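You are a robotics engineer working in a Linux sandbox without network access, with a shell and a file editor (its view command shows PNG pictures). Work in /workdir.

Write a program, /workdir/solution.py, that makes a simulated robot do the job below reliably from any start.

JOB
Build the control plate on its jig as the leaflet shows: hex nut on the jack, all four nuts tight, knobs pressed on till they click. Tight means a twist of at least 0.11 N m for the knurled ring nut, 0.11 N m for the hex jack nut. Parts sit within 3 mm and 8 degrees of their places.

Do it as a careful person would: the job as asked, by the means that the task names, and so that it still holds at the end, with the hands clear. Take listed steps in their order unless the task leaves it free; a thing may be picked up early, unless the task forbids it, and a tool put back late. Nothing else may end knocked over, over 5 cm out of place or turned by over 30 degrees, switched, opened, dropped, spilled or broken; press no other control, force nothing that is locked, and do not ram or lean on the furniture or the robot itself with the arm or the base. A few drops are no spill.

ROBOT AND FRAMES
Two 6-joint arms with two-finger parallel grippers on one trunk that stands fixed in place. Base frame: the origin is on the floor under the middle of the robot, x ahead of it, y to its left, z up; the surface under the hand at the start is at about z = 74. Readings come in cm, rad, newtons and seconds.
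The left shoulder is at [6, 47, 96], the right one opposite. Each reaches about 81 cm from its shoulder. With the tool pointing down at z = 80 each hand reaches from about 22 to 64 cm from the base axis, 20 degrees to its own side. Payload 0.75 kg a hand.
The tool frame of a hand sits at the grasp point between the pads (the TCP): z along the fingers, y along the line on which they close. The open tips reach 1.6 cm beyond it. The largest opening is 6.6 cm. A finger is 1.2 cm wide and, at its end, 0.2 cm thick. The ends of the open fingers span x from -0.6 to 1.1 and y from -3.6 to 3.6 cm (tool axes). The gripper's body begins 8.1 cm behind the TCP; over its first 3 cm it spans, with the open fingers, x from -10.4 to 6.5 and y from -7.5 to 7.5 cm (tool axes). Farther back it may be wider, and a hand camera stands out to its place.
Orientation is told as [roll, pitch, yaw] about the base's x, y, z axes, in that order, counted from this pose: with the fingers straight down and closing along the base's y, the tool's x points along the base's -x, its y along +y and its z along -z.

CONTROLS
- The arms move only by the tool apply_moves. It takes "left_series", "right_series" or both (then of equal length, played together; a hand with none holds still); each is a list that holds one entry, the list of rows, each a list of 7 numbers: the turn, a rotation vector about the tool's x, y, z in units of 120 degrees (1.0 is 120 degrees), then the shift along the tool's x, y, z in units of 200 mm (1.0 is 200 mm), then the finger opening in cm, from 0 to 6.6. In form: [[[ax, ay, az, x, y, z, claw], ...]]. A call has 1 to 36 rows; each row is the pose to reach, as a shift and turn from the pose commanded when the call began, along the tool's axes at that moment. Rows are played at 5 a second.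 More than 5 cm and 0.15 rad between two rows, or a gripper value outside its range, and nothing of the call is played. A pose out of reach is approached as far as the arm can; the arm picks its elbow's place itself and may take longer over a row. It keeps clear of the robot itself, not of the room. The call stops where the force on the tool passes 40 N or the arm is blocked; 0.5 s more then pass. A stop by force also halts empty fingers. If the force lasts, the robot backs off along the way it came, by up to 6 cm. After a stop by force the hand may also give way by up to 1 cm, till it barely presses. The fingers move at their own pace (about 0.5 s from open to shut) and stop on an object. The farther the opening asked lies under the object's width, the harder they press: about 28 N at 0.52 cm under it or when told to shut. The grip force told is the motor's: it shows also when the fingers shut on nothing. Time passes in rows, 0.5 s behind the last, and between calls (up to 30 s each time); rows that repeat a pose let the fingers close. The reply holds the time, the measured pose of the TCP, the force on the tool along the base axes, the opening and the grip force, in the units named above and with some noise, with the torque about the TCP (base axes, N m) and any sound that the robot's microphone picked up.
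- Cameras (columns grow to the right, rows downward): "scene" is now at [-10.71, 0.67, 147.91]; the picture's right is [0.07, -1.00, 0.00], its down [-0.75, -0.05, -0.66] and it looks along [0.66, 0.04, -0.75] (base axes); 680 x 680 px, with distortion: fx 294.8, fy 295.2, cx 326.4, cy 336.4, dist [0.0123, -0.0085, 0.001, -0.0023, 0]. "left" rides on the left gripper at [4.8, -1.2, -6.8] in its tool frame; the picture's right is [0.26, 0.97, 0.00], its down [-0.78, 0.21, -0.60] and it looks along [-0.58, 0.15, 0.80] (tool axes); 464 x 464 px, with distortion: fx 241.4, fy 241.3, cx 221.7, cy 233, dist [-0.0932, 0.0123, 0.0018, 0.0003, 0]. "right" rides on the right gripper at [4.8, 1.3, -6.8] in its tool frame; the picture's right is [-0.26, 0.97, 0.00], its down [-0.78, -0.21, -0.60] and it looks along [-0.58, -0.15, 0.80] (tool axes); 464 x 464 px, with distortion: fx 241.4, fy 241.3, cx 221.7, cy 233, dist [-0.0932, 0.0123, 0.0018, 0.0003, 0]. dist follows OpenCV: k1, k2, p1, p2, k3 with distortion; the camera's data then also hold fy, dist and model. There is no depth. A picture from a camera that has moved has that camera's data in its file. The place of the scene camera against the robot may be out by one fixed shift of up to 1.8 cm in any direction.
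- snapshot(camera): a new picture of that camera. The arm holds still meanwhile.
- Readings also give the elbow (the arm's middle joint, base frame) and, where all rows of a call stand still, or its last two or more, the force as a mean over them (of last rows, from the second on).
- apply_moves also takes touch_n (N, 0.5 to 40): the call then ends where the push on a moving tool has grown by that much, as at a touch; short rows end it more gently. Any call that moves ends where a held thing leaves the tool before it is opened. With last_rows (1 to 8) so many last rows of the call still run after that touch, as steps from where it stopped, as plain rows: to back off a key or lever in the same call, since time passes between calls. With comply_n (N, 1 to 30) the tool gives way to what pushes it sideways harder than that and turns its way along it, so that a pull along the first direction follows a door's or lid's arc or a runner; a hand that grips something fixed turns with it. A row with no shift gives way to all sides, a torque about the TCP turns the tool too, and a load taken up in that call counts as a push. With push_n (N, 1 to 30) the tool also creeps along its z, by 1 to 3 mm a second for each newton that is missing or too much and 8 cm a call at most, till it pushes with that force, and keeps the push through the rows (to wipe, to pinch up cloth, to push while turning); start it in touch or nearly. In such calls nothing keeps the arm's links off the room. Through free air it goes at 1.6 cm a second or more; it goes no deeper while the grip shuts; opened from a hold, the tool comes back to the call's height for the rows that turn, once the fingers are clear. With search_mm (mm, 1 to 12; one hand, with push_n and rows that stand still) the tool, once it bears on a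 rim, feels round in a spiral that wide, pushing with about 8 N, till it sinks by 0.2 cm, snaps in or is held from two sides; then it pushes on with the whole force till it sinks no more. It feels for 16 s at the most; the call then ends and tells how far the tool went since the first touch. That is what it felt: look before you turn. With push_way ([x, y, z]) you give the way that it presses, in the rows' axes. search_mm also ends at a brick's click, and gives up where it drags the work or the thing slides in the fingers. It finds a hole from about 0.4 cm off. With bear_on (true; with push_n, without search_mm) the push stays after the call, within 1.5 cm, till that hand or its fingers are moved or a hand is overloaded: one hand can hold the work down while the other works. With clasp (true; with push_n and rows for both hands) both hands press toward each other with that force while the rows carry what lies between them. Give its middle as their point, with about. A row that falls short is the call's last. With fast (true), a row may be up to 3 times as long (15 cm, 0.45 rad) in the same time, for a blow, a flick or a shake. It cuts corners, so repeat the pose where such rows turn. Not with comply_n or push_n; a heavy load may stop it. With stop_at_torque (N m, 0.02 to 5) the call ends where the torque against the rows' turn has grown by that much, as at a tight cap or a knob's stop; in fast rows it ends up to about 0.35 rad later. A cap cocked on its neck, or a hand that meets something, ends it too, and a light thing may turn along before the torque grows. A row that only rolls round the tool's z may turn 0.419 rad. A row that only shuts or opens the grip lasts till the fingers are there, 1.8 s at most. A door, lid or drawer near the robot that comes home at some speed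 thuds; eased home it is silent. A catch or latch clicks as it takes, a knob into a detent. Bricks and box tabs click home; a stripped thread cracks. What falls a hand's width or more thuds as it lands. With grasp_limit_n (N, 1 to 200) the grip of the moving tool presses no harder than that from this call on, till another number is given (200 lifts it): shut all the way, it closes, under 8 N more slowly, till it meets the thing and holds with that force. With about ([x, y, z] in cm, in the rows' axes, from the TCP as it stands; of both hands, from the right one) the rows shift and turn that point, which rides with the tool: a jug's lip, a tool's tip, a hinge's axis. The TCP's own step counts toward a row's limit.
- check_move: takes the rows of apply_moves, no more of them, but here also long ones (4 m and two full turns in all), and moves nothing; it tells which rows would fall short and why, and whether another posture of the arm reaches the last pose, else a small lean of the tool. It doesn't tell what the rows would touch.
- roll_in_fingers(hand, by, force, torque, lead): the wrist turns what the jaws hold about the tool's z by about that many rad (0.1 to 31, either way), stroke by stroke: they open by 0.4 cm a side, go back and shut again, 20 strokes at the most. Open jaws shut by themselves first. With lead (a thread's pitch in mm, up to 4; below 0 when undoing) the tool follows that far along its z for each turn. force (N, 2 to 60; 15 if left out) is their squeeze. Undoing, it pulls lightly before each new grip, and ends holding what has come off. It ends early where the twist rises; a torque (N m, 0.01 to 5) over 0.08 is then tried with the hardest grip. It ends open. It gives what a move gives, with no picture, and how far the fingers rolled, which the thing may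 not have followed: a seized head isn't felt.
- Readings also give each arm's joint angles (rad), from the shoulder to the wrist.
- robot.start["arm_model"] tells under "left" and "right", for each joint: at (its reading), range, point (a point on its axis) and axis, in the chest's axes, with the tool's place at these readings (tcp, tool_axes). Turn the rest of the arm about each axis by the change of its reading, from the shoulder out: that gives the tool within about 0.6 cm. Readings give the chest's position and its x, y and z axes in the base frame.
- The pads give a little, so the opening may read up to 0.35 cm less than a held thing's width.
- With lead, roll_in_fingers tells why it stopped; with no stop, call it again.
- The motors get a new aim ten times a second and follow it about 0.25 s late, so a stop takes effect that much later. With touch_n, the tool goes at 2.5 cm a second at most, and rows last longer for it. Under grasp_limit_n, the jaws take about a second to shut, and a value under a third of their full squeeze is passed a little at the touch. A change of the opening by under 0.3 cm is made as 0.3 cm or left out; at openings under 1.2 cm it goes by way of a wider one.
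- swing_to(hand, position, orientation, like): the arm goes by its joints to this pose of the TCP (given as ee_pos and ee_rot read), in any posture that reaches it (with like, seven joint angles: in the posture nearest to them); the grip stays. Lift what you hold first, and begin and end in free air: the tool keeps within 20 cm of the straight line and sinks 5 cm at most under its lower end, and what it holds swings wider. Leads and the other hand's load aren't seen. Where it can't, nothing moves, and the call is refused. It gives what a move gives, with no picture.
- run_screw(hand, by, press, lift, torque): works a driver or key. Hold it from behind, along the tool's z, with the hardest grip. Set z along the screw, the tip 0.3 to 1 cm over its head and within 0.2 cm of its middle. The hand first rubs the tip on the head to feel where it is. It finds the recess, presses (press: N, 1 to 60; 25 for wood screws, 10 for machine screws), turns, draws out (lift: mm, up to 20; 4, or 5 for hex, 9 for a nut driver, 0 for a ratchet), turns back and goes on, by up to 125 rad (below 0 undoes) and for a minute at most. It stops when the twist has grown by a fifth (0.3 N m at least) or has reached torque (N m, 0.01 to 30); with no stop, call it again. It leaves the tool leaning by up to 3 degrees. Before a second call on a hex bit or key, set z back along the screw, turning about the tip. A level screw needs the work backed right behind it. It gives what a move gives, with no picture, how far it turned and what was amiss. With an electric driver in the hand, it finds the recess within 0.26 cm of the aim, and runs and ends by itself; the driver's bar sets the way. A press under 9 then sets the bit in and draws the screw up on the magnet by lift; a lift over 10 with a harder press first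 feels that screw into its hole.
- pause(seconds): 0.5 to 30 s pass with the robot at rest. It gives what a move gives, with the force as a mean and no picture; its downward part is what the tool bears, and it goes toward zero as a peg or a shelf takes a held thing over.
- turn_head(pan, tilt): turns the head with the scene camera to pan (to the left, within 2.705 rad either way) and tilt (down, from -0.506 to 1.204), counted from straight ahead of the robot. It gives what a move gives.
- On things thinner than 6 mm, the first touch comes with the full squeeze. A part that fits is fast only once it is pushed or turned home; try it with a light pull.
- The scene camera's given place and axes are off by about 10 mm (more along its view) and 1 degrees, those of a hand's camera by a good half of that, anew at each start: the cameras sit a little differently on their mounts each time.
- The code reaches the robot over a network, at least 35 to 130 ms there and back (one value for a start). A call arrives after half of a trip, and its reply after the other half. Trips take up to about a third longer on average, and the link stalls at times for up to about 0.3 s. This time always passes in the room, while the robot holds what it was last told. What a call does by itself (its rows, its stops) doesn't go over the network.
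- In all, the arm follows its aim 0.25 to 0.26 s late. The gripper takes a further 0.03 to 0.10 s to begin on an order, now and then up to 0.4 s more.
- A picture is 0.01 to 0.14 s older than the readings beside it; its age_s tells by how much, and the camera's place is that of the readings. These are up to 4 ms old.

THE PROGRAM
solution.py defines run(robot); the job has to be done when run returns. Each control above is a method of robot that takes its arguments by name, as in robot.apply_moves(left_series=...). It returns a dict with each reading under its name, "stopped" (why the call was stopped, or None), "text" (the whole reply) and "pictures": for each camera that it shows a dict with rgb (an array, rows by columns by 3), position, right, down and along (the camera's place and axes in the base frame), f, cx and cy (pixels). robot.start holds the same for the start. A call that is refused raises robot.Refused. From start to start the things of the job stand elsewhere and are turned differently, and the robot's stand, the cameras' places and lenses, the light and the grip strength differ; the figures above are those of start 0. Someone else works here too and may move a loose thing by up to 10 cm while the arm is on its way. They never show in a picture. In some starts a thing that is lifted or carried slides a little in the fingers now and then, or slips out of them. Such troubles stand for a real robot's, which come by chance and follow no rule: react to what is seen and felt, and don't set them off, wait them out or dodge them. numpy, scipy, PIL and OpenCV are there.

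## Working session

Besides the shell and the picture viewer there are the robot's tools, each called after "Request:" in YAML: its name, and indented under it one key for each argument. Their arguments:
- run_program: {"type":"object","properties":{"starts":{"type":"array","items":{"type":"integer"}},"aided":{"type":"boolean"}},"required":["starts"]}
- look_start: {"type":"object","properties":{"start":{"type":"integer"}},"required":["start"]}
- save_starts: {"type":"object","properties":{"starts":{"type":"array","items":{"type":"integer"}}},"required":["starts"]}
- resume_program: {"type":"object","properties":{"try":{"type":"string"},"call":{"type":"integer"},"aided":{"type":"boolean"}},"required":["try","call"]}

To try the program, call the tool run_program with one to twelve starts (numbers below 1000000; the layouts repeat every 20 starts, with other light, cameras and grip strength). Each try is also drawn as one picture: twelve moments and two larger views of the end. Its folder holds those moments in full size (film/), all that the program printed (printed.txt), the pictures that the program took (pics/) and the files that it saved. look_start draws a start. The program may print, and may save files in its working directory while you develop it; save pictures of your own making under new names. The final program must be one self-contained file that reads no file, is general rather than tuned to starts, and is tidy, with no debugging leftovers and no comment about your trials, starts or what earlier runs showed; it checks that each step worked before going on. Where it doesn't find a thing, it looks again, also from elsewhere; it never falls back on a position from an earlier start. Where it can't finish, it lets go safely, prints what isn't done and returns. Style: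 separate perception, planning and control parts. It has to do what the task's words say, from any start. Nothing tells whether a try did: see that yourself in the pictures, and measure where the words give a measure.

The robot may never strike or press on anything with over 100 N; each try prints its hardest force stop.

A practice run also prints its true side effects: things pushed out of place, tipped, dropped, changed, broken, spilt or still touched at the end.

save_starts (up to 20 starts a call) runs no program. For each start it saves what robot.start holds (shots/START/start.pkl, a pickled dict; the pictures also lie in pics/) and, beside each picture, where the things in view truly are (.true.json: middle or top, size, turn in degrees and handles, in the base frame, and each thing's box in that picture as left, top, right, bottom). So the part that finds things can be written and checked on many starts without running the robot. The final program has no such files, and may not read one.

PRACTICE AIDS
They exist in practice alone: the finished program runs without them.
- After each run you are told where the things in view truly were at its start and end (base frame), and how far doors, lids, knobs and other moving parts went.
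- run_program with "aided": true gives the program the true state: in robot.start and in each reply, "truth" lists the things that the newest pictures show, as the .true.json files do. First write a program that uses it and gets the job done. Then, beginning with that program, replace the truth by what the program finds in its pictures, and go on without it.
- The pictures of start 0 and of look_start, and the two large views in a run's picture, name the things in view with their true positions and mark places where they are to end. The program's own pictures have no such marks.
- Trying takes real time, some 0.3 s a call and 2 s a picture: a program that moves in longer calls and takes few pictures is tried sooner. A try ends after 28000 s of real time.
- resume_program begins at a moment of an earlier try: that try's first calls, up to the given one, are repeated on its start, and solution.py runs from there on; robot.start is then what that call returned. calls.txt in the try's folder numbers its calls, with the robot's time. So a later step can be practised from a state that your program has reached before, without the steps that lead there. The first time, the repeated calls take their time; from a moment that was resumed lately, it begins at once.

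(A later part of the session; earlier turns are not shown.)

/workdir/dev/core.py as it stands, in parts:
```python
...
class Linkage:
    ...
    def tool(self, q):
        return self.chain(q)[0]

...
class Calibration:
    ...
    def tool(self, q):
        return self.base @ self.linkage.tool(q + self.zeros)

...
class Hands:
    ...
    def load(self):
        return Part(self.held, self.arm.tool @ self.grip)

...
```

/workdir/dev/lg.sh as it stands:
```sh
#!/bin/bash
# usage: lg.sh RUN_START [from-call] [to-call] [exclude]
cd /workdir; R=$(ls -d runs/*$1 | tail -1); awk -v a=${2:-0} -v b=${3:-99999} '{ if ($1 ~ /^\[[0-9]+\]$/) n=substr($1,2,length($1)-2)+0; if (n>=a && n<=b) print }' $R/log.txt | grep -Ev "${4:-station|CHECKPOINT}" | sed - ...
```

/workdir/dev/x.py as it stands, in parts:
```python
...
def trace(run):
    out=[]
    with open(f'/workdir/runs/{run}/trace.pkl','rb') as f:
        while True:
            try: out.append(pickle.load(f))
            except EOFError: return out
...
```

```bash
cd /workdir; W=220 bash dev/lg.sh 034_start125 370 640 "station|glide|sink|regrip|found|held|plan|seen"
```

```text
[377] grip [-0.002 0.031 -0.053] 1.550 32.800 [1.934 -21.524 1.591]
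[392] sight ring nut 2.100 seated 0.954 1.625 0.736 [-0.022 2.101 3.858] 1.551 0.000
[392] TASK fasten ring nut 2.100 t 520.900 cpu 44 real 548
[403] stroke [True, 0.07] 0.000 5.200 5.206 False [0.13 -0.18 0.05] [0.039 2.183 3.636] [-0.7 -2.2 2.3] 1.550 -0.007
[414] stroke [True, 0.07] 0.000 5.200 5.208 False [0. -0.05 0.05] [0.005 2.101 3.748] [6.3 6.1 8.4] 1.550 -0.005
[416] nut 10.414 0.679 [-0.006 2.105 3.752] 0.379 0.000
[426] stroke [True, 0.07] 0.000 5.200 5.206 False [-0.06 0.03 0.07] [0.074 2.249 3.692] [-1.4 -2. 4.4] 1.550 -0.005
[434] stroke [True, 0.07] 0.000 5.200 5.210 False [-0.03 0.04 0.05] [0.055 2.277 3.619] [4.4 4.8 5.7] 1.550 -0.001
[436] nut 20.830 0.694 [0.025 2.12 3.554] 0.076 -0.002
[443] stroke [True, 0.07] 0.000 5.200 5.207 False [0.15 -0.12 0.03] [0.004 2.257 3.616] [-5.7 -6.8 3.5] 1.570 -0.004
[453] stroke [True, 0.07] 0.000 5.200 5.201 False [0.19 -0.23 0.05] [0.021 2.254 3.544] [-1.2 -2.3 1.3] 1.570 -0.011
[455] nut 31.238 0.705 [0.011 2.125 3.499] 0.205 0.001
[463] stroke [True, 0.07] 0.000 5.200 5.203 False [0.2 -0.29 0.06] [-0.012 2.178 3.514] [-4.4 -7.4 0.2] 1.550 -0.008
[477] TEXT right stopped in row 7 (right hand): the torque grew by the amount asked; the commanded pose is now the measured one ["right joints allow a turn about the tool's z of: [3.665, -2.269]", 'stopped in row 7 (righ
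[477] stroke [True, 0.07] 0.000 5.200 1.965 True [-0.05 -0.03 -0.16] [-0.026 2.078 3.424] [-0.5 0.2 1.2] 1.550 -0.001
[479] nut 38.405 0.612 [-0.021 2.085 3.351] 0.544 0.002
[484] TEXT right stopped in row 3 (right hand): the torque grew by the amount asked; the commanded pose is now the measured one ["right joints allow a turn about the tool's z of: [5.585, -0.349]", 'stopped in row 3 (righ
[484] stroke [0.13] 0.000 0.700 0.062 True [0.01 -0.07 -0.17] [0.051 2.119 3.541] [-1.8 -1.1 -0.1] 1.550 -0.001
[485] stroke [] 0.000 0.250 0.227 False [-0.07 0. 0.15] [0.032 2.094 3.541] [-0.2 -2.2 -0.2] 1.550 -0.027
[487] nut 38.694 0.647 [-0.007 2.08 3.387] 0.195 -0.000
[491] TEXT right stopped in row 3 (right hand): the torque grew by the amount asked; the commanded pose is now the measured one ["right joints allow a turn about the tool's z of: [5.585, -0.349]", 'stopped in row 3 (righ
[491] stroke [0.13] 0.000 0.700 0.043 True [0. 0. -0.11] [0.079 2.112 3.628] [0.3 1.3 1.2] 1.550 -0.001
[492] stroke [] 0.000 0.250 0.217 False [-0.06 0.04 0.17] [0.225 2.066 3.623] [2.5 2.1 0.8] 1.550 -0.037
[495] TASK fetch ring nut -2.100 t 662.100 cpu 46 real 811
[507] grip [0.052 0.085 -0.063] 1.550 32.400 [6.147 -21.65 1.547]
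[527] sight ring nut -2.100 seated 0.968 1.622 0.755 [-0.025 -2.119 3.851] 2.205 0.000
[527] TASK fasten ring nut -2.100 t 702.700 cpu 48 real 858
[539] stroke [True, 0.07] 0.000 5.200 5.201 False [0.11 -0.25 0.08] [-0.011 -1.971 3.721] [-3.5 -3.6 0.4] 1.550 -0.010
[547] stroke [True, 0.07] 0.000 5.200 5.200 False [0.13 -0.2 0.06] [-0.007 -2.025 3.667] [-2. -1.7 2.3] 1.550 -0.013
[549] nut 10.402 0.750 [-0.014 -2.095 3.721] 0.095 -0.001
[557] stroke [True, 0.07] 0.000 5.200 5.203 False [-0.01 -0.04 0.06] [-0.003 -1.958 3.675] [3. 1.9 7.1] 1.570 -0.008
[565] stroke [True, 0.07] 0.000 5.200 5.201 False [0.09 -0.18 0.1 ] [-0.011 -2.005 3.648] [-0.6 -1.7 4. ] 1.570 -0.012
[567] nut 20.807 0.695 [-0.008 -2.078 3.617] 0.237 -0.002
[575] stroke [True, 0.07] 0.000 5.200 5.204 False [0.13 -0.22 0.06] [0.007 -1.989 3.599] [-1.2 -1.4 4.4] 1.570 -0.007
[589] stroke [True, 0.07] 0.000 5.200 5.204 False [0.15 -0.13 0.04] [-0.021 -1.998 3.538] [2.9 2.4 2.7] 1.550 -0.007
[591] nut 31.214 0.643 [-0.023 -2.074 3.504] 0.217 -0.001
[600] stroke [True, 0.07] 0.000 5.200 5.203 False [-0.04 -0.02 0.06] [-0.013 -1.91 3.599] [1.9 0.8 1.5] 1.550 -0.006
[606] TEXT right stopped in row 6 (right hand): the torque grew by the amount asked; the commanded pose is now the measured one ["right joints allow a turn about the tool's z of: [3.84, -2.094]", 'stopped in row 6 (right
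[606] stroke [True, 0.07] 0.000 5.200 1.716 True [0.01 -0.21 -0.15] [0.05 -2.168 3.647] [-0.8 -1. -0.1] 1.550 -0.001
[608] nut 38.133 0.723 [0.044 -2.097 3.431] 0.135 0.003
[612] TEXT right stopped in row 3 (right hand): the torque grew by the amount asked; the commanded pose is now the measured one ["right joints allow a turn about the tool's z of: [5.411, -0.524]", 'stopped in row 3 (righ
[612] stroke [0.13] 0.000 0.700 0.237 True [-0.25 0.1 -0.13] [0.25 -2.092 3.654] [2.8 1.5 1.2] 1.550 -0.001
[613] stroke [] 0.000 0.250 0.215 False [-0.18 0.03 0.3 ] [0.246 -2.173 3.656] [-2.2 -1.7 0.5] 1.550 -0.039
[615] nut 38.585 0.738 [0.032 -2.125 3.459] 0.311 0.004
[619] TEXT right stopped in row 3 (right hand): the torque grew by the amount asked; the commanded pose is now the measured one ["right joints allow a turn about the tool's z of: [5.585, -0.349]", 'stopped in row 3 (righ
[619] stroke [0.13] 0.000 0.700 0.042 True [0.09 -0.24 -0.1 ] [0.199 -2.079 3.675] [-2.7 -1.7 0.5] 1.570 -0.001
[620] stroke [] 0.000 0.250 0.227 False [0.09 -0.13 0.12] [0.207 -2.126 3.684] [-2.8 -4.3 0.4] 1.550 -0.027
[623] TASK fetch ring nut 6.300 t 835.600 cpu 50 real 1138
[637] grip [0.058 0.037 -0.015] 1.570 32.800 [-2.635 -21.544 1.569]
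```

```bash
cd /workdir; grep -E "STEP|plain|stop|OPEN|TURN|shallow|press" runs/033_start121/log.txt | grep -v TEXT | sed -e 's/  */ /g' | cut -c1-230 | head -50
```

```text
[544] TURN 5.200 {} gone 5.193 nut 5.096 Mz 0.090 None lag -0.012 F [ 1. -2.1 4. ] [ 0.053 -1.88 3.488] 1.570 (179.0, 1) 
[546] OPEN nut 5.096
[554] STEP 0.120 {} gone 0.116 nut 5.184 Mz 0.020 None lag -0.007 F [-7.1 -7.7 3. ] [ 0.122 -2.048 3.565] 1.540 (174.0, 1) 
[556] STEP 0.120 {} gone 0.112 nut 5.306 Mz 0.040 None lag -0.010 F [-6.8 -7.6 2.8] [ 0.136 -2.089 3.566] 1.540 (167.0, 1) 
[558] STEP 0.120 {} gone 0.115 nut 5.411 Mz 0.080 None lag -0.008 F [-6.1 -6.6 2.1] [ 0.134 -2.114 3.566] 1.540 (161.0, 1) 
[560] STEP 0.120 {} gone 0.115 nut 5.533 Mz 0.040 None lag -0.007 F [-0.9 -1.1 3.8] [ 0.137 -2.124 3.536] 1.540 (154.0, 0) 
[562] STEP 0.120 {} gone 0.113 nut 5.655 Mz 0.060 None lag -0.010 F [-5.8 -6. 1.9] [ 0.135 -2.156 3.536] 1.540 (147.0, 0) 
[564] STEP 0.120 {} gone 0.113 nut 5.760 Mz 0.060 None lag -0.010 F [-5.4 -6.6 2.2] [ 0.13 -2.174 3.527] 1.540 (141.0, 0) 
[566] STEP 0.120 {} gone 0.111 nut 5.864 Mz 0.070 None lag -0.012 F [-5.8 -6.5 3.2] [ 0.129 -2.192 3.526] 1.540 (135.0, 0) 
[568] STEP 0.120 {} gone 0.118 nut 5.986 Mz 0.080 None lag -0.005 F [-1.1 -0.6 3.6] [ 0.126 -2.198 3.537] 1.540 (128.0, 0) 
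[570] STEP 0.120 {} gone 0.114 nut 6.109 Mz 0.080 None lag -0.009 F [-0.3 -0.9 4.6] [ 0.129 -2.207 3.528] 1.540 (121.0, 0) 
[572] STEP 0.120 {} gone 0.109 nut 6.213 Mz 0.090 None lag -0.014 F [ 0. -1. 5.3] [ 0.108 -2.225 3.528] 1.540 (115.0, 0) 
[574] STEP 0.120 {} gone 0.117 nut 6.336 Mz 0.060 None lag -0.007 F [ 0.5 -0.2 4.6] [ 0.083 -2.241 3.528] 1.540 (108.0, 0) 
[576] STEP 0.120 {} gone 0.110 nut 6.440 Mz 0.120 None lag -0.013 F [-0.9 -0.5 5.1] [ 0.078 -2.251 3.529] 1.540 (102.0, 0) 
[578] STEP 0.120 {} gone 0.107 nut 6.545 Mz 0.120 None lag -0.016 F [4.6 4.1 6.2] [ 0.061 -2.254 3.519] 1.540 (96.0, 0) 
[580] STEP 0.120 {} gone 0.107 nut 6.650 Mz 0.160 None lag -0.016 F [-6. -6.1 3.3] [ 0.065 -2.235 3.529] 1.540 (90.0, 0) 
[582] STEP 0.120 {} gone 0.107 nut 6.754 Mz 0.200 None lag -0.016 F [-1.1 -1.2 4.9] [ 0.044 -2.244 3.529] 1.540 (84.0, 0) 
[584] STEP 0.120 {} gone 0.099 nut 6.842 Mz 0.180 None lag -0.025 F [4.5 4.3 6.2] [ 0.037 -2.256 3.519] 1.540 (79.0, 0) 
[586] STEP 0.120 {} gone 0.104 nut 6.929 Mz 0.200 None lag -0.019 F [-1.1 -2.1 5.3] [ 0.001 -2.267 3.53 ] 1.540 (74.0, 0) 
[588] STEP 0.120 {} gone 0.100 nut 6.999 Mz 0.240 None lag -0.023 F [3.7 3.6 5.8] [-0.017 -2.271 3.52 ] 1.570 (70.0, 0) 
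[590] STEP 0.120 {} gone 0.105 nut 7.016 Mz 0.200 None lag -0.019 F [8.3 7.2 6.9] [-0.034 -2.281 3.48 ] 1.570 (69.0, 0) 
[592] STEP 0.120 {} gone 0.110 nut 7.016 Mz 0.150 None lag -0.014 F [8.8 8.1 6.3] [-0.039 -2.268 3.46 ] 1.570 (69.0, 0) 
[594] STEP 0.120 {} gone 0.112 nut 7.016 Mz 0.090 None lag -0.012 F [-2.5 -2.4 2.9] [-0.068 -2.296 3.44 ] 1.570 (69.0, 0) 
[596] STEP 0.120 {} gone 0.106 nut 7.016 Mz 0.130 None lag -0.017 F [2.5 2.3 4.4] [-0.083 -2.305 3.42 ] 1.570 (69.0, 0) 
[598] OPEN nut 7.016
[606] plain 0.400 {} gone 0.381 nut 7.034 Mz 0.160 None lag -0.021 F [-7.2 -8. 3. ] [ 0.254 -2.143 3.507] 1.540 (68.0, 0) 
[608] OPEN nut 7.016
[614] stop 0.700 {'stop_at_torque': 0.13} gone 0.065 nut 6.999 Mz -0.190 None lag 0.000 F [-6. -6.2 -0.9] [ 0.139 -2.107 3.52 ] 1.570 (70.0, 0) the torque grew by the amount
[616] OPEN nut 6.999
[629] plain 0.400 {} gone 0.372 nut 7.016 Mz 0.100 None lag -0.029 F [-2. -4. 4.9] [ 0.063 -2.116 3.936] 0.450 (69.0, 0) 
[631] OPEN nut 7.016
[642] stop 0.700 {'stop_at_torque': 0.1} gone 0.054 nut 6.999 Mz -0.150 None lag 0.000 F [-5.5 -6.2 -1.5] [ 0.122 -2.056 3.602] 1.570 (70.0, 0) the torque grew by the amount
[644] OPEN nut 6.999
[657] plain 0.400 {} gone 0.374 nut 7.121 Mz 0.130 None lag -0.027 F [-3.1 -2.7 5.4] [-0.085 -2.084 3.431] 1.570 (63.0, 0) 
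[659] OPEN nut 7.121
[672] TURN 0.300 {} gone 0.269 nut 7.138 Mz 0.090 None lag -0.033 F [-4. -5.5 3.9] [ 0.195 -2.103 3.702] 1.570 (62.0, 0) 
[698] OPEN nut 7.034
[709] faststop 2.000 {'stop_at_torque': 0.07} gone 0.074 nut 6.929 Mz -0.180 None lag 0.000 F [-0.9 -2.3 -0.7] [ 0.307 -2.089 3.518] 1.570 (74.0, 0) the torque grew by the amount
[711] OPEN nut 6.929
[724] plain 0.400 {} gone 0.368 nut 6.946 Mz 0.150 None lag -0.033 F [-3.6 -4.7 7.3] [-0.007 -2.054 3.682] 1.540 (73.0, 0) 
[726] OPEN nut 6.946
[739] shallow 0.400 {} gone 0.379 nut 6.946 Mz 0.020 None lag -0.023 F [-0.4 -0.7 7.2] [ 0.294 -2.125 4.026] 0.500 (73.0, 2) 
[741] OPEN nut 6.946
[751] nopress 0.400 {} gone 0.366 nut 6.964 Mz 0.230 None lag -0.036 F [8. 7.4 7. ] [ 0.176 -2.142 3.597] 1.570 (72.0, 1) 
[753] OPEN nut 6.964
[766] press 0.400 {} gone 0.367 nut 6.999 Mz 0.190 None lag -0.034 F [3.5 3.6 7.5] [ 0.03 -2.141 3.529] 1.570 (70.0, 1) 
[768] OPEN nut 6.999
```

```bash
cd /workdir; W=200 bash dev/lg.sh 034_start142 668 900 "station|glide|sink|found|held|plan|seen|TEXT"
```

```text
[668] TASK fetch ring nut 2.100 t 909.600 cpu 49 real 1259
[680] grip [-0.023 0.036 0.004] 1.570 30.800 [2.006 -21.478 1.627]
[701] sight ring nut 2.100 seated 0.974 1.732 0.765 [-0.005 2.086 3.829] 0.505 0.000
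[701] TASK fasten ring nut 2.100 t 950.800 cpu 51 real 1308
[707] regrip [0.067 0.038 -0.045] 1.570 [-0.034 2.289 3.884]
[708] stroke [True, 0.07] 2.200 1.941 2.044 False [0.18 -0.08 0.09] [0.093 1.975 3.866] [-8.8 -9.8 1.7] 1.570 -0.008
[719] regrip [0.113 0.127 -0.017] 1.570 [-0.12 2.148 4.106]
[720] stroke [True, 0.07] 2.200 1.941 2.047 False [0.16 -0.04 0.09] [0.094 2.085 3.979] [-3.3 -3.9 1.2] 1.570 -0.006
[727] regrip [-0.075 0.002 0.058] 1.590 [0.037 2.309 3.781]
[728] stroke [True, 0.07] 2.200 1.941 2.052 False [0.13 -0.01 0.02] [0.083 2.016 3.773] [3.8 4.9 4.6] 1.570 -0.006
[734] regrip [0.1 0.055 0.091] 1.570 [-0.044 2.301 3.742]
[735] stroke [True, 0.07] 2.200 1.941 2.048 False [0.36 -0.19 0.05] [0.019 1.983 3.814] [-5.8 -5.5 -0.1] 1.570 -0.006
[746] regrip [0.035 -0.103 -0.019] 1.570 [-0.072 2.398 3.809]
[747] stroke [True, 0.07] 2.200 1.941 2.053 False [0.05 0.05 0.01] [0.221 1.989 3.807] [0. -1.6 1.5] 1.570 -0.004
[749] nut 10.245 0.694 [-0.012 2.096 3.76 ] 0.401 -0.005
[752] regrip [-0.011 0.06 -0.095] 1.570 [0.018 2.295 3.844]
[753] stroke [True, 0.07] 2.200 1.941 2.067 False [0.01 0.08 0.02] [0.098 1.99 3.816] [1.1 0.6 4.2] 1.570 -0.005
[760] regrip [-0.034 0.005 -0.058] 1.570 [0.009 2.321 3.743]
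[761] stroke [True, 0.07] 2.200 1.941 2.054 False [0.27 -0.1 0.08] [0.112 2. 3.814] [3.4 2.8 3.3] 1.570 -0.001
[771] regrip [0.144 -0.005 0.186] 1.570 [-0.054 2.382 3.532]
[772] stroke [True, 0.07] 2.200 1.941 2.056 False [0.18 -0.15 0.06] [0.134 2.055 3.631] [-13.1 -15.6 0.9] 1.570 -0.005
[778] regrip [-0.002 0.067 0.043] 1.570 [-0.043 2.188 3.662]
[779] stroke [True, 0.07] 2.200 1.941 2.045 False [-0.13 0.21 0.01] [0.117 2.022 3.685] [0.9 -0.1 2.5] 1.570 -0.006
[788] regrip [0.061 -0.122 -0.052] 1.570 [-0.051 2.474 3.671]
[789] stroke [True, 0.07] 2.200 1.941 2.051 False [0.17 -0.11 0.07] [0.341 1.997 3.639] [-4.3 -4.8 4.5] 1.570 -0.008
[791] nut 20.517 0.669 [-0.007 2.117 3.602] 0.380 -0.004
[793] regrip [0.098 -0.031 -0.07 ] 1.590 [-0.141 2.344 3.783]
[794] stroke [True, 0.07] 2.200 1.941 2.067 False [0.07 -0.04 0.08] [0.331 2.013 3.709] [-14.9 -18.8 3.5] 1.590 -0.006
[801] regrip [0.081 0.069 0.027] 1.570 [-0.023 2.283 3.561]
[802] stroke [True, 0.07] 2.200 1.941 2.041 False [0.16 -0.11 0.08] [0.115 2.03 3.563] [-3.1 -4.5 2.2] 1.570 -0.008
[808] regrip [0.041 0.044 -0.03 ] 1.570 [-0.039 2.298 3.629]
[809] stroke [True, 0.07] 2.200 1.941 2.053 False [0.2 -0.11 0.06] [0.174 2.053 3.668] [-9.1 -11.3 2.7] 1.570 -0.004
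[829] regrip [-0.085 -0.068 0.173] 1.590 [-0.008 2.428 3.477]
[830] stroke [True, 0.07] 2.200 1.941 2.047 False [0.05 -0.06 0.07] [0.403 2.051 3.553] [4. 3.4 6.4] 1.570 -0.007
[836] regrip [-0.019 -0.052 -0.002] 1.570 [0.028 2.43 3.569]
[837] stroke [True, 0.07] 2.200 1.941 2.073 False [0.03 -0.17 0.09] [0.346 2.066 3.543] [-3.9 -4.6 3.5] 1.570 -0.006
[839] nut 30.798 0.599 [0.013 2.126 3.552] 0.871 -0.002
[843] regrip [0.043 -0.052 0.003] 1.590 [-0.066 2.4 3.607]
[844] stroke [True, 0.07] 2.200 1.941 2.070 False [0.2 -0.13 0.06] [0.262 1.98 3.604] [-14.4 -15.8 1.8] 1.570 -0.010
[848] regrip [-0.04 0.087 0.012] 1.570 [0.039 2.259 3.587]
[849] stroke [True, 0.07] 2.200 1.941 2.070 False [-0.27 0.3 -0.04] [0.109 2.008 3.558] [5.2 6.5 5.5] 1.570 -0.005
[853] regrip [0.055 0.055 -0.049] 1.570 [0. 2.366 3.647]
[854] stroke [True, 0.07] 2.200 1.941 2.066 False [0.12 -0.11 0.1 ] [0.209 2.005 3.615] [-13.4 -15.4 1.1] 1.570 -0.006
[860] regrip [-0.055 0.095 0.091] 1.590 [-0.021 2.211 3.52 ]
[861] stroke [True, 0.07] 2.200 1.941 2.066 False [0.07 -0.12 0.04] [0.126 2.068 3.496] [6.1 5.5 4. ] 1.570 -0.006
[865] regrip [0.045 0.007 0.054] 1.570 [-0.076 2.341 3.725]
[866] stroke [True, 0.07] 2.200 1.941 1.715 True [-0.18 0.11 -0.07] [0.187 2.126 3.573] [1.6 1.6 0. ] 1.570 0.002
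[868] nut 40.784 0.602 [0.002 2.099 3.436] 0.308 -0.003
[878] regrip [-0.007 0.002 -0.006] 1.570 [-0.019 2.288 3.615]
[879] stroke [0.13] 2.200 0.700 0.712 False [0.1 -0.04 0.02] [0.12 2.24 3.527] [-9.9 -9.3 3.4] 1.570 -0.016
[881] nut 41.496 0.666 [0.01 2.068 3.416] 0.260 -0.001
[889] regrip [-0.007 -0.013 0.062] 1.590 [-0.006 2.304 3.557]
[890] stroke [0.13] 2.200 0.700 0.708 False [-0.24 0.38 0.13] [0.104 2.186 3.45 ] [10.6 11.5 10.5] 1.570 -0.022
[892] nut 42.204 0.689 [0.028 2.096 3.514] 0.188 -0.002
```

```bash
cd /workdir; W=150 bash dev/lg.sh 034_start142 892 1100 "station|glide|sink|found|held|plan|seen|TEXT|\] nut"; W=150 bash dev/lg.sh 034_start124 1060 1112 "station|glide|sink|found|held|plan|seen|TEXT"
```

```text
[902] regrip [0.107 0.103 0.255] 1.590 [-0.131 2.212 3.495]
[903] stroke [0.13] 2.200 0.700 0.706 False [0.22 -0.14 0.06] [-0.005 2.033 3.389] [-13.5 -15.1 1. ] 1.570 -0.019
[910] regrip [-0.004 -0.022 -0.09 ] 1.570 [-0.008 2.338 3.666]
[911] stroke [0.13] 2.200 0.700 0.710 False [0.08 0.08 0.04] [0.197 2.327 3.506] [1.7 1.5 6.5] 1.570 -0.018
[916] regrip [-0.106 0.036 -0.068] 1.570 [0.051 2.255 3.567]
[917] stroke [0.13] 2.200 0.700 0.704 False [-0.11 0.27 0.15] [0.002 2.022 3.382] [8.6 9.5 7.7] 1.570 -0.022
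[927] regrip [-0.085 0.008 0.013] 1.570 [0.027 2.208 3.464]
[928] stroke [True, 0.07] 2.200 1.988 0.064 True [0.16 -0.1 -0.12] [0.05 2.142 3.462] [-6.6 -6.7 1.6] 1.590 0.002
[936] regrip [-0.032 0.15 0.016] 1.570 [0.046 2.167 3.582]
[937] stroke [0.13] 2.200 0.700 0.706 False [-0.04 0.14 0.12] [-0.077 1.921 3.389] [2.8 2. 6.5] 1.570 -0.024
[943] regrip [0.098 0.033 0.002] 1.570 [-0.045 2.252 3.645]
[944] stroke [0.13] 2.200 0.700 0.694 False [-0.12 0.27 0.1 ] [-0.058 1.983 3.43 ] [11.2 9.9 6.8] 1.590 -0.025
[954] regrip [0.044 -0.035 0.055] 1.570 [-0.035 2.36 3.521]
[955] stroke [0.13] 2.200 0.700 0.694 False [-0.17 0.29 0.18] [0.28 2.633 3.477] [5.6 5.8 6.6] 1.570 -0.033
[964] regrip [-0.051 -0.164 -0.071] 1.570 [0.013 2.466 3.669]
[965] stroke [0.13] 2.200 0.700 0.698 False [0.24 -0.08 0.16] [0.129 2.353 3.459] [-6.5 -7. 4.2] 1.570 -0.029
[975] regrip [-0.054 -0.067 0.023] 1.570 [-0.001 2.364 3.595]
[976] stroke [0.13] 2.200 0.700 0.684 False [-0.13 0.24 0.21] [0.159 2.341 3.455] [8.3 8.4 7.9] 1.570 -0.039
[988] regrip [-0.115 -0.077 -0.156] 1.540 [0.054 2.387 3.743]
[989] stroke [True, 0.07] 2.200 1.988 1.277 True [-0.14 0.21 -0.11] [0.334 2.334 3.493] [16.2 15.7 3.8] 1.570 0.002
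[1001] regrip [0.089 0.172 0.063] 1.570 [-0.086 2.05 3.683]
[1002] stroke [0.13] 2.200 0.700 0.699 False [0.01 0.11 0.1 ] [-0.132 1.777 3.371] [10.5 9.6 5.8] 1.570 -0.028
[1012] regrip [0.072 -0.098 0.109] 1.570 [-0.072 2.399 3.518]
[1013] stroke [0.13] 2.200 0.700 0.697 False [-0.14 0.25 0.13] [0.099 2.203 3.419] [5.1 4.9 9.5] 1.570 -0.029
[1018] regrip [-0.049 -0.078 -0.002] 1.570 [0.02 2.405 3.559]
[1019] stroke [0.13] 2.200 0.700 0.712 False [-0.01 0.11 0.18] [0.309 2.748 3.522] [3.4 3.6 5.1] 1.510 -0.030
[1031] regrip [0.107 0.046 0.272] 1.620 [-0.089 2.268 3.432]
[1032] stroke [0.13] 2.200 0.700 0.704 False [-0.25 0.38 0.13] [0.065 2.114 3.406] [11.4 10.4 10.8] 1.570 -0.021
[1044] regrip [0.133 0.141 0.189] 1.590 [-0.043 2.139 3.445]
[1045] stroke [0.13] 2.200 0.700 0.696 False [-0.2 0.31 0.1 ] [-0.026 1.952 3.391] [11. 8.4 7.7] 1.570 -0.027
[1057] regrip [0.207 0.029 0.058] 1.570 [-0.032 2.251 3.506]
[1058] stroke [True, 0.07] 2.200 1.988 0.201 True [-0.24 0.21 -0.11] [-0.015 2.026 3.441] [10. 8. 0.4] 1.570 0.002
[1064] regrip [0.032 -0.013 0.043] 1.570 [-0.091 2.248 3.592]
[1065] stroke [0.13] 2.200 0.700 0.698 False [-0.12 0.22 0.09] [0.041 2.152 3.454] [9.2 8.7 5.8] 1.570 -0.031
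[1072] regrip [0.088 0.001 0.032] 1.570 [-0.008 2.275 3.544]
[1073] stroke [0.13] 2.200 0.700 0.693 False [-0.17 0.27 0.13] [0.048 2.184 3.437] [14.5 12.3 7.3] 1.570 -0.032
[1085] regrip [0.252 -0.008 0.193] 1.570 [-0.148 2.28 3.693]
[1086] stroke [0.13] 2.200 0.700 0.279 True [0.05 -0.14 -0.09] [0.041 2.268 3.507] [-4.1 -3.4 0.7] 1.540 0.002
[1087] stroke [] 2.200 0.250 0.262 False [-0.14 0.2 0.07] [0.108 2.338 3.528] [4.5 3.3 0.2] 1.570 -0.015
[1063] regrip [0.09 0.028 0.012] 1.570 [-0.1 6.412 3.578]
[1064] stroke [0.13] 2.200 0.700 0.700 False [0.15 -0.1 0.09] [0.164 6.514 3.487] [-8.9 -8.2 3.2] 1.570 -0.020
[1066] nut 42.435 0.574 [0.019 6.186 3.467] 0.265 -0.001
[1076] regrip [0.064 0.101 0.101] 1.570 [-0.032 6.302 3.579]
[1077] stroke [0.13] 2.200 0.700 0.703 False [0.22 -0.16 0.09] [-0.05 6.072 3.45 ] [-10.2 -11.3 1.1] 1.570 -0.020
[1079] nut 43.138 0.697 [-0.008 6.194 3.461] 0.283 -0.002
[1085] regrip [0.153 0.02 0.076] 1.570 [-0.101 6.447 3.575]
[1086] stroke [0.13] 2.200 0.700 0.700 False [-0.14 0.21 0.17] [-0.025 6.209 3.44 ] [14.3 12.6 6.8] 1.600 -0.024
[1088] nut 43.837 0.693 [-0.036 6.222 3.44 ] 0.335 -0.001
[1095] regrip [0.054 0.122 0.072] 1.570 [-0.02 6.385 3.519]
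[1096] stroke [True, 0.07] 2.200 2.197 0.078 True [0.09 -0.05 -0.22] [0.007 6.287 3.526] [-1.9 -1.5 1.8] 1.570 -0.000
[1098] nut 43.915 0.647 [0.011 6.209 3.424] 0.305 -0.002
[1100] regrip [0.065 0.042 -0.013] 1.570 [-0.066 6.384 3.593]
[1101] stroke [0.13] 2.200 0.700 0.413 True [0.1 -0.21 -0.09] [0.07 6.507 3.486] [-4.1 -3.4 1.5] 1.570 -0.000
[1102] stroke [] 2.200 0.250 0.253 False [-0.22 0.18 0.06] [0.131 6.555 3.531] [8.9 7.8 0.5] 1.550 -0.014
[1104] nut 44.581 0.677 [0.003 6.202 3.462] 0.159 -0.001
[1107] regrip [-0.063 0.107 0.091] 1.600 [0.041 6.334 3.499]
[1108] stroke [0.13] 2.200 0.700 0.373 True [0.08 -0.15 -0.08] [0.076 6.446 3.498] [-0.6 0.1 2. ] 1.550 -0.000
[1109] stroke [] 2.200 0.250 0.254 False [-0.06 0.15 0.12] [0.16 6.572 3.49 ] [8.8 6.7 3.9] 1.600 -0.020
[1112] TASK fetch knob 6.300 t 1530.200 cpu 66 real 2415
```

```bash
cd /workdir; for s in 124 126 127 128 131 133 142; do echo == $s; awk '/TASK fasten hex/{p=1;next} /TASK/{p=0} p' runs/034_start$s/log.txt | grep -E "stroke|\] nut" | tail -9 | sed -e 's/  */ /g' -e 's/\[ /[/g' | cut -c1-150; done
```

```text
== 124
[861] stroke [True, 0.07] 0.000 5.243 5.243 False [0.02 -0.18 0.06] [0.145 -6.111 3.455] [-3.4 -4.6 6.5] 1.430 -0.006
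[863] nut 30.843 0.686 [0.045 -6.223 3.515] 0.466 -0.014
[869] stroke [True, 0.07] 0.000 5.225 3.251 True [0.1 -0.12 -0.19] [-0.272 -6.298 3.493] [-5. -1.8 0.2] 1.400 -0.001
[871] nut 34.095 0.654 [-0.021 -6.299 3.51 ] 0.606 -0.014
[876] stroke [0.13] 0.000 0.700 0.067 True [0.09 -0.07 -0.16] [0.088 -6.3 3.527] [-4.1 -2.4 -1. ] 1.400 -0.001
[877] stroke [] 0.000 0.250 0.219 False [-0.17 0.26 0.3 ] [0.061 -6.339 3.546] [4.8 3.2 2.9] 1.480 -0.033
[879] nut 34.380 0.738 [0.011 -6.309 3.463] 0.196 0.069
[882] stroke [0.13] 0.000 0.700 0.045 True [0.07 -0.02 -0.25] [0.094 -6.342 3.521] [-4.1 -2.1 0.6] 1.430 -0.001
[883] stroke [] 0.000 0.250 0.205 False [-0.13 0.26 0.32] [0.119 -6.333 3.483] [4.3 2.6 2.6] 1.450 -0.047
== 126
[914] stroke [True, 0.07] 0.000 5.245 5.242 False [-0.27 -0.11 0.07] [-0.082 -6.313 3.542] [-13.9 12.7 2. ] 1.400 -0.007
[916] nut 30.689 0.633 [0.058 -6.355 3.474] 0.392 0.007
[924] stroke [True, 0.07] 0.000 5.250 3.061 True [0.17 0.22 -0.06] [-0.053 -6.059 3.472] [4.1 -5.2 0.4] 1.400 0.001
[926] nut 33.750 0.615 [0.047 -6.307 3.462] 0.841 -0.004
[935] stroke [0.13] 0.000 0.700 0.250 True [0.11 0.22 -0.03] [-0.112 -6.386 3.504] [5.9 -6.2 0.7] 1.420 0.001
[936] stroke [] 0.000 0.250 0.220 False [0.15 0.15 0.22] [-0.151 -6.351 3.493] [5.1 -6.4 2.2] 1.420 -0.030
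[938] nut 34.221 0.490 [0.003 -6.281 3.429] 0.685 0.045
[949] stroke [0.13] 0.000 0.700 0.051 True [0.06 0.21 -0.24] [0.038 -6.338 3.454] [5.5 -5.4 2. ] 1.420 0.001
[950] stroke [] 0.000 0.250 0.201 False [-0.19 -0.07 0.28] [-0.025 -6.362 3.475] [-13.3 12.5 -1.4] 1.420 -0.049
== 127
[971] stroke [True, 0.07] 0.000 5.239 5.237 False [0.17 -0.29 0.05] [0.03 -6.131 3.469] [-6.1 -12.4 0.9] 1.400 -0.005
[973] nut 31.344 0.669 [0.027 -6.22 3.543] 0.184 -0.021
[978] stroke [True, 0.07] 0.000 5.218 2.423 True [0.14 -0.16 -0.01] [-0.097 -6.499 3.521] [-6.4 -8.2 0. ] 1.400 -0.000
[980] nut 33.766 0.569 [0.007 -6.266 3.432] 0.945 0.004
[990] stroke [0.13] 0.000 0.700 0.167 True [0.22 -0.14 -0.2 ] [0.207 -6.255 3.651] [-6. -8.7 -2.7] 1.400 -0.000
[991] stroke [] 0.000 0.250 0.217 False [-0.17 0.21 0.23] [0.162 -6.304 3.663] [-0.2 -1.9 0.1] 1.440 -0.034
[993] nut 34.151 0.765 [0.017 -6.266 3.473] 0.254 0.023
[996] stroke [0.13] 0.000 0.700 0.040 True [0.17 -0.11 -0.17] [0.229 -6.334 3.623] [-5.1 -6.8 -1.2] 1.400 -0.000
[997] stroke [] 0.000 0.250 0.210 False [-0.15 0.01 0.3 ] [0.189 -6.39 3.632] [-0.7 -1.3 1.3] 1.400 -0.042
== 128
[559] stroke [True, 0.07] 0.000 5.243 5.235 False [-0.01 -0.04 0.03] [0.127 -5.995 3.553] [0.6 0.7 6.4] 1.390 -0.011
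[561] nut 31.149 0.573 [0.055 -6.207 3.557] 0.318 0.007
[568] stroke [True, 0.07] 0.000 5.252 3.174 True [0.15 -0.18 -0.27] [-0.198 -6.367 3.558] [-2.3 -2.4 0.7] 1.430 0.001
[570] nut 34.323 0.683 [0.017 -6.284 3.478] 0.763 -0.038
[578] stroke [0.13] 0.000 0.700 0.058 True [-0.11 0.16 -0.04] [0.125 -6.228 3.462] [7.8 9.7 2.8] 1.430 0.001
[579] stroke [] 0.000 0.250 0.213 False [0. -0.09 0.34] [0.1 -6.255 3.451] [-0.3 -0.9 0.3] 1.460 -0.038
[581] nut 34.594 0.608 [0.041 -6.273 3.548] 0.425 0.127
[586] stroke [0.13] 0.000 0.700 0.081 True [-0.16 0.2 -0.11] [0.204 -6.268 3.438] [9.6 8.6 6.3] 1.430 0.001
[587] stroke [] 0.000 0.250 0.224 False [0.1 -0.04 0.26] [0.237 -6.335 3.466] [-8.7 -9.4 0.9] 1.530 -0.027
== 131
[768] stroke [True, 0.07] 0.000 5.241 5.250 False [0.01 -0.13 0.06] [0.032 -6.182 3.517] [-1.7 -1.8 4.3] 1.390 -0.004
[770] nut 31.095 0.656 [0.003 -6.261 3.535] 0.411 -0.003
[780] stroke [True, 0.07] 0.000 5.232 3.425 True [-0.01 0.03 -0.08] [-0.434 -6.252 3.469] [-0.9 0.7 0.5] 1.430 -0.000
[782] nut 34.520 0.754 [-0.022 -6.263 3.51 ] 0.604 0.033
[789] stroke [0.13] 0.000 0.700 0.047 True [0.08 -0.2 0.03] [0.048 -6.277 3.637] [-2.8 -2.7 0.2] 1.430 -0.000
[790] stroke [] 0.000 0.250 0.226 False [-0.15 0.08 0.32] [0.094 -6.282 3.67 ] [0. 0.8 1.4] 1.530 -0.026
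[792] nut 34.793 0.786 [0.03 -6.283 3.515] 0.043 0.255
[795] stroke [0.13] 0.000 0.700 0.035 True [0.11 -0.14 0.03] [0.164 -6.281 3.578] [-1. -2. 0.] 1.430 -0.000
[796] stroke [] 0.000 0.250 0.227 False [-0.15 0.07 0.34] [0.168 -6.332 3.579] [0. 1. 0.1] 1.530 -0.026
== 133
[882] stroke [True, 0.07] 0.000 5.241 5.239 False [0.2 -0.16 0.08] [0.006 -6.031 3.507] [-8. -12.3 1.2] 1.400 -0.006
[884] nut 31.021 0.684 [0.027 -6.219 3.59 ] 0.235 0.012
[890] stroke [True, 0.07] 0.000 5.255 3.200 True [0.1 -0.11 -0.24] [-0.257 -6.377 3.57 ] [-1.2 -1.7 0.9] 1.400 0.000
[892] nut 34.220 0.720 [0.009 -6.276 3.508] 0.675 -0.041
[898] stroke [0.13] 0.000 0.700 0.067 True [0.18 -0.22 -0.2 ] [0.097 -6.237 3.51 ] [-4.9 -6.2 0. ] 1.430 0.000
[899] stroke [] 0.000 0.250 0.209 False [-0.19 0.2 0.29] [0.074 -6.241 3.493] [7.4 9. 2.7] 1.430 -0.043
[901] nut 34.496 0.630 [0.047 -6.266 3.536] 0.463 0.054
[907] stroke [0.13] 0.000 0.700 0.037 True [0.17 -0.11 -0.07] [0.21 -6.215 3.627] [-4.9 -6.5 -1.3] 1.400 0.000
[908] stroke [] 0.000 0.250 0.220 False [-0.22 0.14 0.33] [0.331 -6.279 3.648] [6. 8.3 3.8] 1.490 -0.031
== 142
[506] stroke [True, 0.07] 0.000 5.231 5.228 False [0.06 -0.19 0.04] [0.108 -6.018 3.565] [-10.4 -9.6 4.8] 1.390 -0.009
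[508] nut 31.215 0.618 [0.03 -6.206 3.584] 0.607 -0.030
[515] stroke [True, 0.07] 0.000 5.210 3.162 True [0.12 -0.17 -0.39] [-0.199 -6.373 3.59 ] [-5.4 -5.9 -0.1] 1.450 -0.000
[517] nut 34.377 0.689 [-0.023 -6.303 3.486] 0.392 -0.082
[521] stroke [0.13] 0.000 0.700 0.074 True [0.22 -0.2 -0.03] [0.2 -6.295 3.632] [-8.3 -6.7 -0.4] 1.420 -0.000
[522] stroke [] 0.000 0.250 0.222 False [0.11 -0.02 0.26] [0.254 -6.358 3.632] [-2.6 -3.1 1.4] 1.540 -0.030
[524] nut 34.673 0.708 [0.048 -6.297 3.454] 0.450 0.271
[527] stroke [0.13] 0.000 0.700 0.059 True [0.24 -0.21 -0.01] [0.174 -6.322 3.64 ] [-7.2 -6.9 -0.1] 1.420 -0.000
[528] stroke [] 0.000 0.250 0.226 False [0.01 0.04 0.3 ] [0.23 -6.363 3.65 ] [-2.4 -4.6 0.8] 1.540 -0.026
```

```bash
cd /workdir/dev; cat > t25.py <<'EOF'
from x import *
import sys
for run in sys.argv[1:]:
    job=load(sorted(glob.glob(f'/workdir/runs/{run}/ck*.pkl'))[0]); print('==',run)
    out=''
    for t in trace(run):
        if 'turn_nut' in t['who']:
            arm=[a for a in job.hands.arms if a.side==t['side']][0]
            z=arm.linkage.tool(t['q'])[:3,2]
            tw=-t['moment']@z
            tight='tighten' in t['who']
            if t['stopped']: out+=' S' if not tight else ' s'
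            else: out+=f" {'*' if tight else ''}{tw*100:.0f}"+(f"({-(t['q']-t['order'])[5]*1000:.0f})" if tight else '')
        elif 'pick' in t['who'] and not out.endswith('\n'): out+='\n'
    print(out.strip())
EOF
python t25.py 034_start{123,124,125,126,127,128,130,131,133,142}
```

```text
== 034_start123
-1 2 6 1 7 8 3 9 7 -1 6 8 -2 5 7 5 4 4 -2 9 4 S s *19(28) s *13(24)
 2 4 2 1 10 -3 2 3 5 4 5 3 1 6 -2 0 6 7 S s *34(34) s *33(30)
 6 6 5 -2 6 6 -3 3 4 -2 1 4 1 5 6 -0 6 4 5 3 2 S s *24(27) s *12(31)
 1 4 3 2 2 1 -0 3 6 -1 4 1 6 7 0 4 2 5 0 9 5 S s *22(38) s *23(27)
== 034_start124
3 3 8 0 -1 4 7 3 6 4 0 3 4 3 7 -1 2 3 -2 -1 5 S s *22(31) s *17(26)
 1 5 5 3 1 0 -0 2 7 0 3 2 -0 5 4 -0 5 4 -3 5 5 S s *17(24) s *12(18)
 -1 1 3 4 5 2 -2 7 -1 8 2 -2 9 3 1 4 6 1 S s *29(33) s *32(47)
 3 4 4 -1 7 1 1 4 4 5 5 6 3 1 2 7 0 S *9(17) *1(23) *10(20) *10(20) *15(24) S s *4(14) s *10(20)
== 034_start125
1 3 5 1 6 5 -2 6 7 2 9 5 1 2 3 4 7 5 -4 8 6 S s *15(27) s *17(37)
 -2 7 8 1 3 6 3 5 6 1 6 10 10 1 7 9 6 5 3 7 6 S s *29(39) s *12(27)
 -3 1 8 4 5 8 -0 3 7 -0 6 7 3 5 8 -1 1 8 -0 5 7 S s *18(38) s *17(34)
 1 4 9 2 5 5 -0 7 5 0 7 8 -2 5 12 -1 6 7 15 S s *35(35) s *34(41)
== 034_start126
1 2 6 1 -1 8 -2 3 4 3 2 5 2 4 5 0 2 3 4 4 7 S s *21(22) s *19(21)
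 5 -1 4 -4 5 6 4 4 2 1 3 5 1 2 8 -1 -1 6 3 4 3 S s *21(29) s *12(16)
 0 6 3 5 6 7 4 5 -0 2 5 2 -2 5 2 -4 4 8 -3 4 2 S s *22(25) s *6(22)
 1 4 3 4 6 3 5 2 0 -1 4 4 7 6 4 1 6 3 S s *22(30) s *28(49)
== 034_start127
1 4 8 -4 2 8 -2 8 8 0 4 7 2 9 4 -0 7 4 -1 8 12 S s *13(20) s *17(20)
 0 7 7 -2 4 7 3 3 11 4 4 5 -3 2 1 -2 -0 5 3 2 7 S s *17(27) s *10(22)
 -1 -2 6 0 -4 6 -5 6 7 -2 5 9 -2 12 11 1 8 5 -1 2 10 S s *15(22) s *9(30)
 0 3 7 2 6 -1 0 2 3 2 3 6 4 2 5 3 6 3 S s *25(34) s *31(42)
== 034_start128
4 7 2 -1 7 9 2 4 5 -0 5 2 5 5 6 -1 6 3 3 9 1 S s *20(23) s *12(15)
 -1 5 2 6 2 -1 1 4 -3 7 11 1 2 4 -1 5 3 11 S s *34(38) s *27(27)
 -0 3 6 -4 -2 3 -0 4 -3 2 5 0 2 3 7 2 1 2 -1 6 4 S s *17(18) s *17(26)
 2 4 1 4 0 2 1 3 5 2 3 3 1 2 2 2 4 2 S *4(17) *3(23) *1(22) *7(25) *3(23) 9 S s *14(19) s *10(13)
== 034_start130
2 7 2 2 2 1 2 1 -3 0 0 2 3 4 6 -4 7 4 -1 5 11 S s *21(21) s *17(22)
 0 4 3 -0 3 4 5 2 4 -1 7 9 -4 4 5 -1 3 4 1 4 7 12 S s *15(22) s *17(24)
 1 6 9 -2 5 -1 2 2 3 -4 -2 9 2 8 5 1 2 4 8 5 10 S s *11(13) s *19(28)
 5 3 2 7 7 1 7 5 1 8 8 1 3 5 -3 6 1 -3 S s *27(33) s *34(39)
== 034_start131
2 5 6 -0 6 6 2 5 9 2 4 9 -4 3 7 0 4 10 3 7 9 S s *15(24) s *15(20)
 1 3 7 2 6 10 3 8 8 3 4 8 -6 8 8 -3 3 8 3 5 8 S s *6(22) s *18(19)
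 0 5 1 -2 2 6 7 3 7 3 4 6 3 6 7 0 5 8 1 5 5 S s *19(23) s *12(19)
 0 8 -2 7 6 3 6 12 -1 7 8 -0 3 8 -2 3 6 5 S s *31(26) s *33(26)
== 034_start133
-1 3 8 6 6 6 3 5 6 -3 6 6 4 0 6 1 5 -3 1 10 8 S s *1(18) s *6(22)
 -3 4 9 -2 7 3 -0 3 4 1 -1 6 -2 6 5 2 4 -1 0 4 4 S *11(18) *15(22) s *16(27) s *23(28)
 2 4 6 -1 6 8 1 2 5 -0 4 6 1 5 5 -3 -3 2 -3 10 8 S s *12(17) s *10(23)
 1 2 4 3 4 4 5 4 1 3 3 -0 3 1 -0 4 7 8 S s *30(43) s *34(31)
== 034_start142
3 2 8 2 3 6 2 4 1 -2 3 3 4 6 0 4 7 4 10 S s *26(30) s *30(26)
 3 1 6 -1 2 4 1 0 4 1 5 2 5 8 5 4 4 4 2 3 4 9 S s *13(29) s *12(24)
 5 6 -1 -2 -0 2 2 2 3 3 6 5 2 6 8 2 1 7 3 S *2(16) *10(22) *6(19) *2(18) *12(22) S *11(24) *7(25) *15(33) *15(29) *19(39) S *8(28) *10(29) *16(30) *10(21) *7(27) S *7(31) *10(32) s *5(15) *5(21) *12(20) S *6(36) *3(30) *9(35) s *8(7) S *5(37) *6(39) *6(45) *9(40) *8(44) S *6(11) *6(8) *7(5) *3(8) *0(5) S *6(20) *7(20) *3(16) *7(17) *6(19) S *4(29) *4(33) s *3(18) *0(17) *-1(13) S *6(14) *6(15) *12(22) *2(14) *9(16)
```

```bash
cd /workdir; W=170 bash dev/lg.sh 034_start128 850 1090 "station|glide|sink|found|held|plan|seen|TEXT"
```

```text
[852] stroke [True, 0.07] 0.000 5.200 5.197 False [-0.05 -0.05 0.02] [-0.056 -2.166 3.579] [-1.5 -3. 1.4] 1.560 -0.006
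[854] nut 31.197 0.648 [-0.038 -2.112 3.448] 0.256 -0.001
[863] regrip [-0.008 -0.051 0.118] 1.560 [0.155 -2.01 3.456]
[864] stroke [True, 0.07] 0.000 5.200 0.427 True [0.03 -0.01 0.02] [0.22 -2.065 3.495] [3.9 4.8 1.1] 1.560 0.002
[866] nut 31.624 0.574 [0.031 -2.067 3.467] 0.558 -0.006
[868] regrip [-0.045 0.06 -0.007] 1.560 [0.251 -2.047 3.572]
[869] stroke [0.13] 0.000 0.700 0.682 False [-0.38 0.1 0.06] [0.307 -2.184 3.47 ] [6.6 6. 14.8] 1.560 -0.017
[871] nut 32.307 0.618 [0.009 -2.096 3.394] 0.156 0.001
[875] regrip [-0.058 -0.087 0.1 ] 1.560 [0.29 -1.958 3.482]
[876] stroke [0.13] 0.000 0.700 0.677 False [-0.1 -0.04 0.03] [0.354 -2.143 3.488] [-4.9 -4.9 8.2] 1.560 -0.023
[878] nut 32.984 0.587 [0.013 -2.067 3.452] 0.400 -0.000
[888] regrip [0.178 0.138 0.283] 1.700 [-0.062 -2.14 3.329]
[899] regrip [-0.033 -0.107 -0.06 ] 1.560 [0.28 -1.953 3.612]
[900] stroke [0.13] 0.000 0.700 0.679 False [0.08 -0.13 0. ] [0.272 -2.152 3.616] [-13. -13.8 2.8] 1.560 -0.022
[902] nut 33.663 0.684 [0.008 -2.065 3.411] 0.265 -0.001
[910] regrip [0.026 0.155 0.108] 1.560 [0.077 -2.111 3.457]
[911] stroke [0.13] 0.000 0.700 0.674 False [-0.31 0.11 0.09] [0.117 -2.16 3.49 ] [-5.5 -5.9 7.7] 1.560 -0.025
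[913] nut 34.336 0.677 [0.005 -2.091 3.39 ] 0.259 -0.003
[921] regrip [-0.124 0.025 -0.056] 1.560 [0.3 -2.008 3.655]
[922] stroke [0.13] 0.000 0.700 0.678 False [-0.25 0.12 0.05] [0.293 -2.209 3.641] [-0.9 0.6 6.8] 1.560 -0.023
[924] nut 35.014 0.725 [0.025 -2.059 3.386] 0.153 0.003
[930] regrip [-0.032 0.031 0.102] 1.560 [0.26 -1.967 3.55 ]
[932] stroke [True, 0.07] 0.000 5.200 3.370 True [-0.16 0.14 -0.11] [-0.071 -2.076 3.472] [-2.1 -1.4 0.4] 1.560 0.002
[934] nut 38.384 0.734 [-0.018 -2.068 3.391] 0.361 -0.000
[945] regrip [0.005 0.039 -0.15 ] 1.560 [0.122 -1.97 3.736]
[946] stroke [0.13] 0.000 0.700 0.263 True [0.08 -0.05 -0.12] [0.343 -2.044 3.617] [-1.9 -2.7 0.3] 1.560 0.002
[947] stroke [] 0.000 0.250 0.231 False [0.02 -0.05 0.14] [0.273 -2.137 3.6 ] [0.2 -0.5 -0.5] 1.560 -0.019
[949] nut 38.878 0.730 [0.01 -2.041 3.397] 0.330 -0.001
[952] regrip [-0.076 -0.084 0.007] 1.560 [0.276 -1.954 3.53 ]
[953] stroke [0.13] 0.000 0.700 0.331 True [-0.13 0.16 -0.09] [0.455 -2.045 3.519] [4.9 3.6 1.5] 1.560 0.002
[954] stroke [] 0.000 0.250 0.238 False [-0.21 0.21 0.12] [0.475 -2.164 3.511] [9.6 9.3 2.6] 1.560 -0.013
[957] TASK fetch knob 6.300 t 1330.900 cpu 54 real 2227
[969] grip [0.059 -0.029 0.01 ] 1.870 25.300 [7.013 14.412 0.333]
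[981] wiggled [-0.151 0.117 -0.079]
[985] sight knob 6.300 seated 0.977 4.106 0.646 [-0.145 6.412 4.103] 2.680 0.000
[985] DOUBT washer 6.300
[987] sight washer 6.300 seated 0.786 0.306 0.899 [-0.034 6.34 3.143] 1.174 0.000
[987] INSPECTED washer 6.300 seated
[987] TASK fasten knob 6.300 t 1377.700 cpu 56 real 2325
[995] press [-0.183 6.646 5.89 ] [-6.9 6.8 3. ] None False
[996] press [-0.025 6.559 5.864] [4.4 -6. 8.4] None False
[997] press [-0.003 6.566 5.853] [1. -1.7 8.7] None False
[998] press [0.012 6.561 5.843] [-2.7 1.9 10.8] None False
[999] press [0.002 6.561 5.833] [3. -2.8 12.5] None False
[1000] press [-0.033 6.607 5.797] [-9. 9.1 12.1] None False
[1001] press [-0.046 6.585 5.737] [0.1 -0.4 16.2] None True
[1005] TASK fetch knob 2.100 t 1397.700 cpu 56 real 2375
[1015] grip [-0.07 -0.013 0.004] 1.870 24.900 [-11.496 9.917 0.352]
[1031] sight knob 2.100 seated 0.993 4.205 0.720 [0.029 2.137 4.135] 2.923 0.000
[1031] DOUBT washer 2.100
[1033] sight washer 2.100 seated 0.534 0.308 0.759 [-0.002 2.139 3.199] 0.936 0.000
[1033] INSPECTED washer 2.100 seated
[1033] TASK fasten knob 2.100 t 1431.800 cpu 59 real 2423
[1043] press [-0.081 2.278 5.972] [-5.7 7.2 1.8] None False
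[1044] press [-0.071 2.278 5.972] [-5.2 6.3 2.9] None False
[1045] press [0.005 2.212 5.949] [6.7 -6.2 11. ] None False
[1046] press [0.005 2.212 5.939] [7.7 -9.6 12.7] None False
[1047] press [-0.048 2.275 5.941] [-6.1 5.8 7.8] None False
[1048] press [-0.091 2.289 5.932] [-8.8 9. 10. ] None False
[1049] press [-0.049 2.266 5.921] [-8.5 9. 13.6] None False
[1050] press [0.079 2.197 5.847] [3.9 -4.1 19.5] None True
[1054] TASK fetch knob -2.100 t 1453.300 cpu 59 real 2472
[1064] grip [-0.014 0.016 -0.068] 1.870 25.000 [-8.555 25.277 0.497]
[1081] sight knob -2.100 seated 0.915 4.356 0.651 [0.061 -2.055 4.031] 2.450 0.000
[1081] DOUBT washer -2.100
[1085] sight washer -2.100 missing 0.000 0.411 0.967 [0.01 -2.05 3.9 ] 0.594 0.000
[1087] sight washer -2.100 missing 0.000 0.438 0.690 [0.015 -2.018 3.448] 1.316 0.000
[1087] INSPECTED washer -2.100 missing
```

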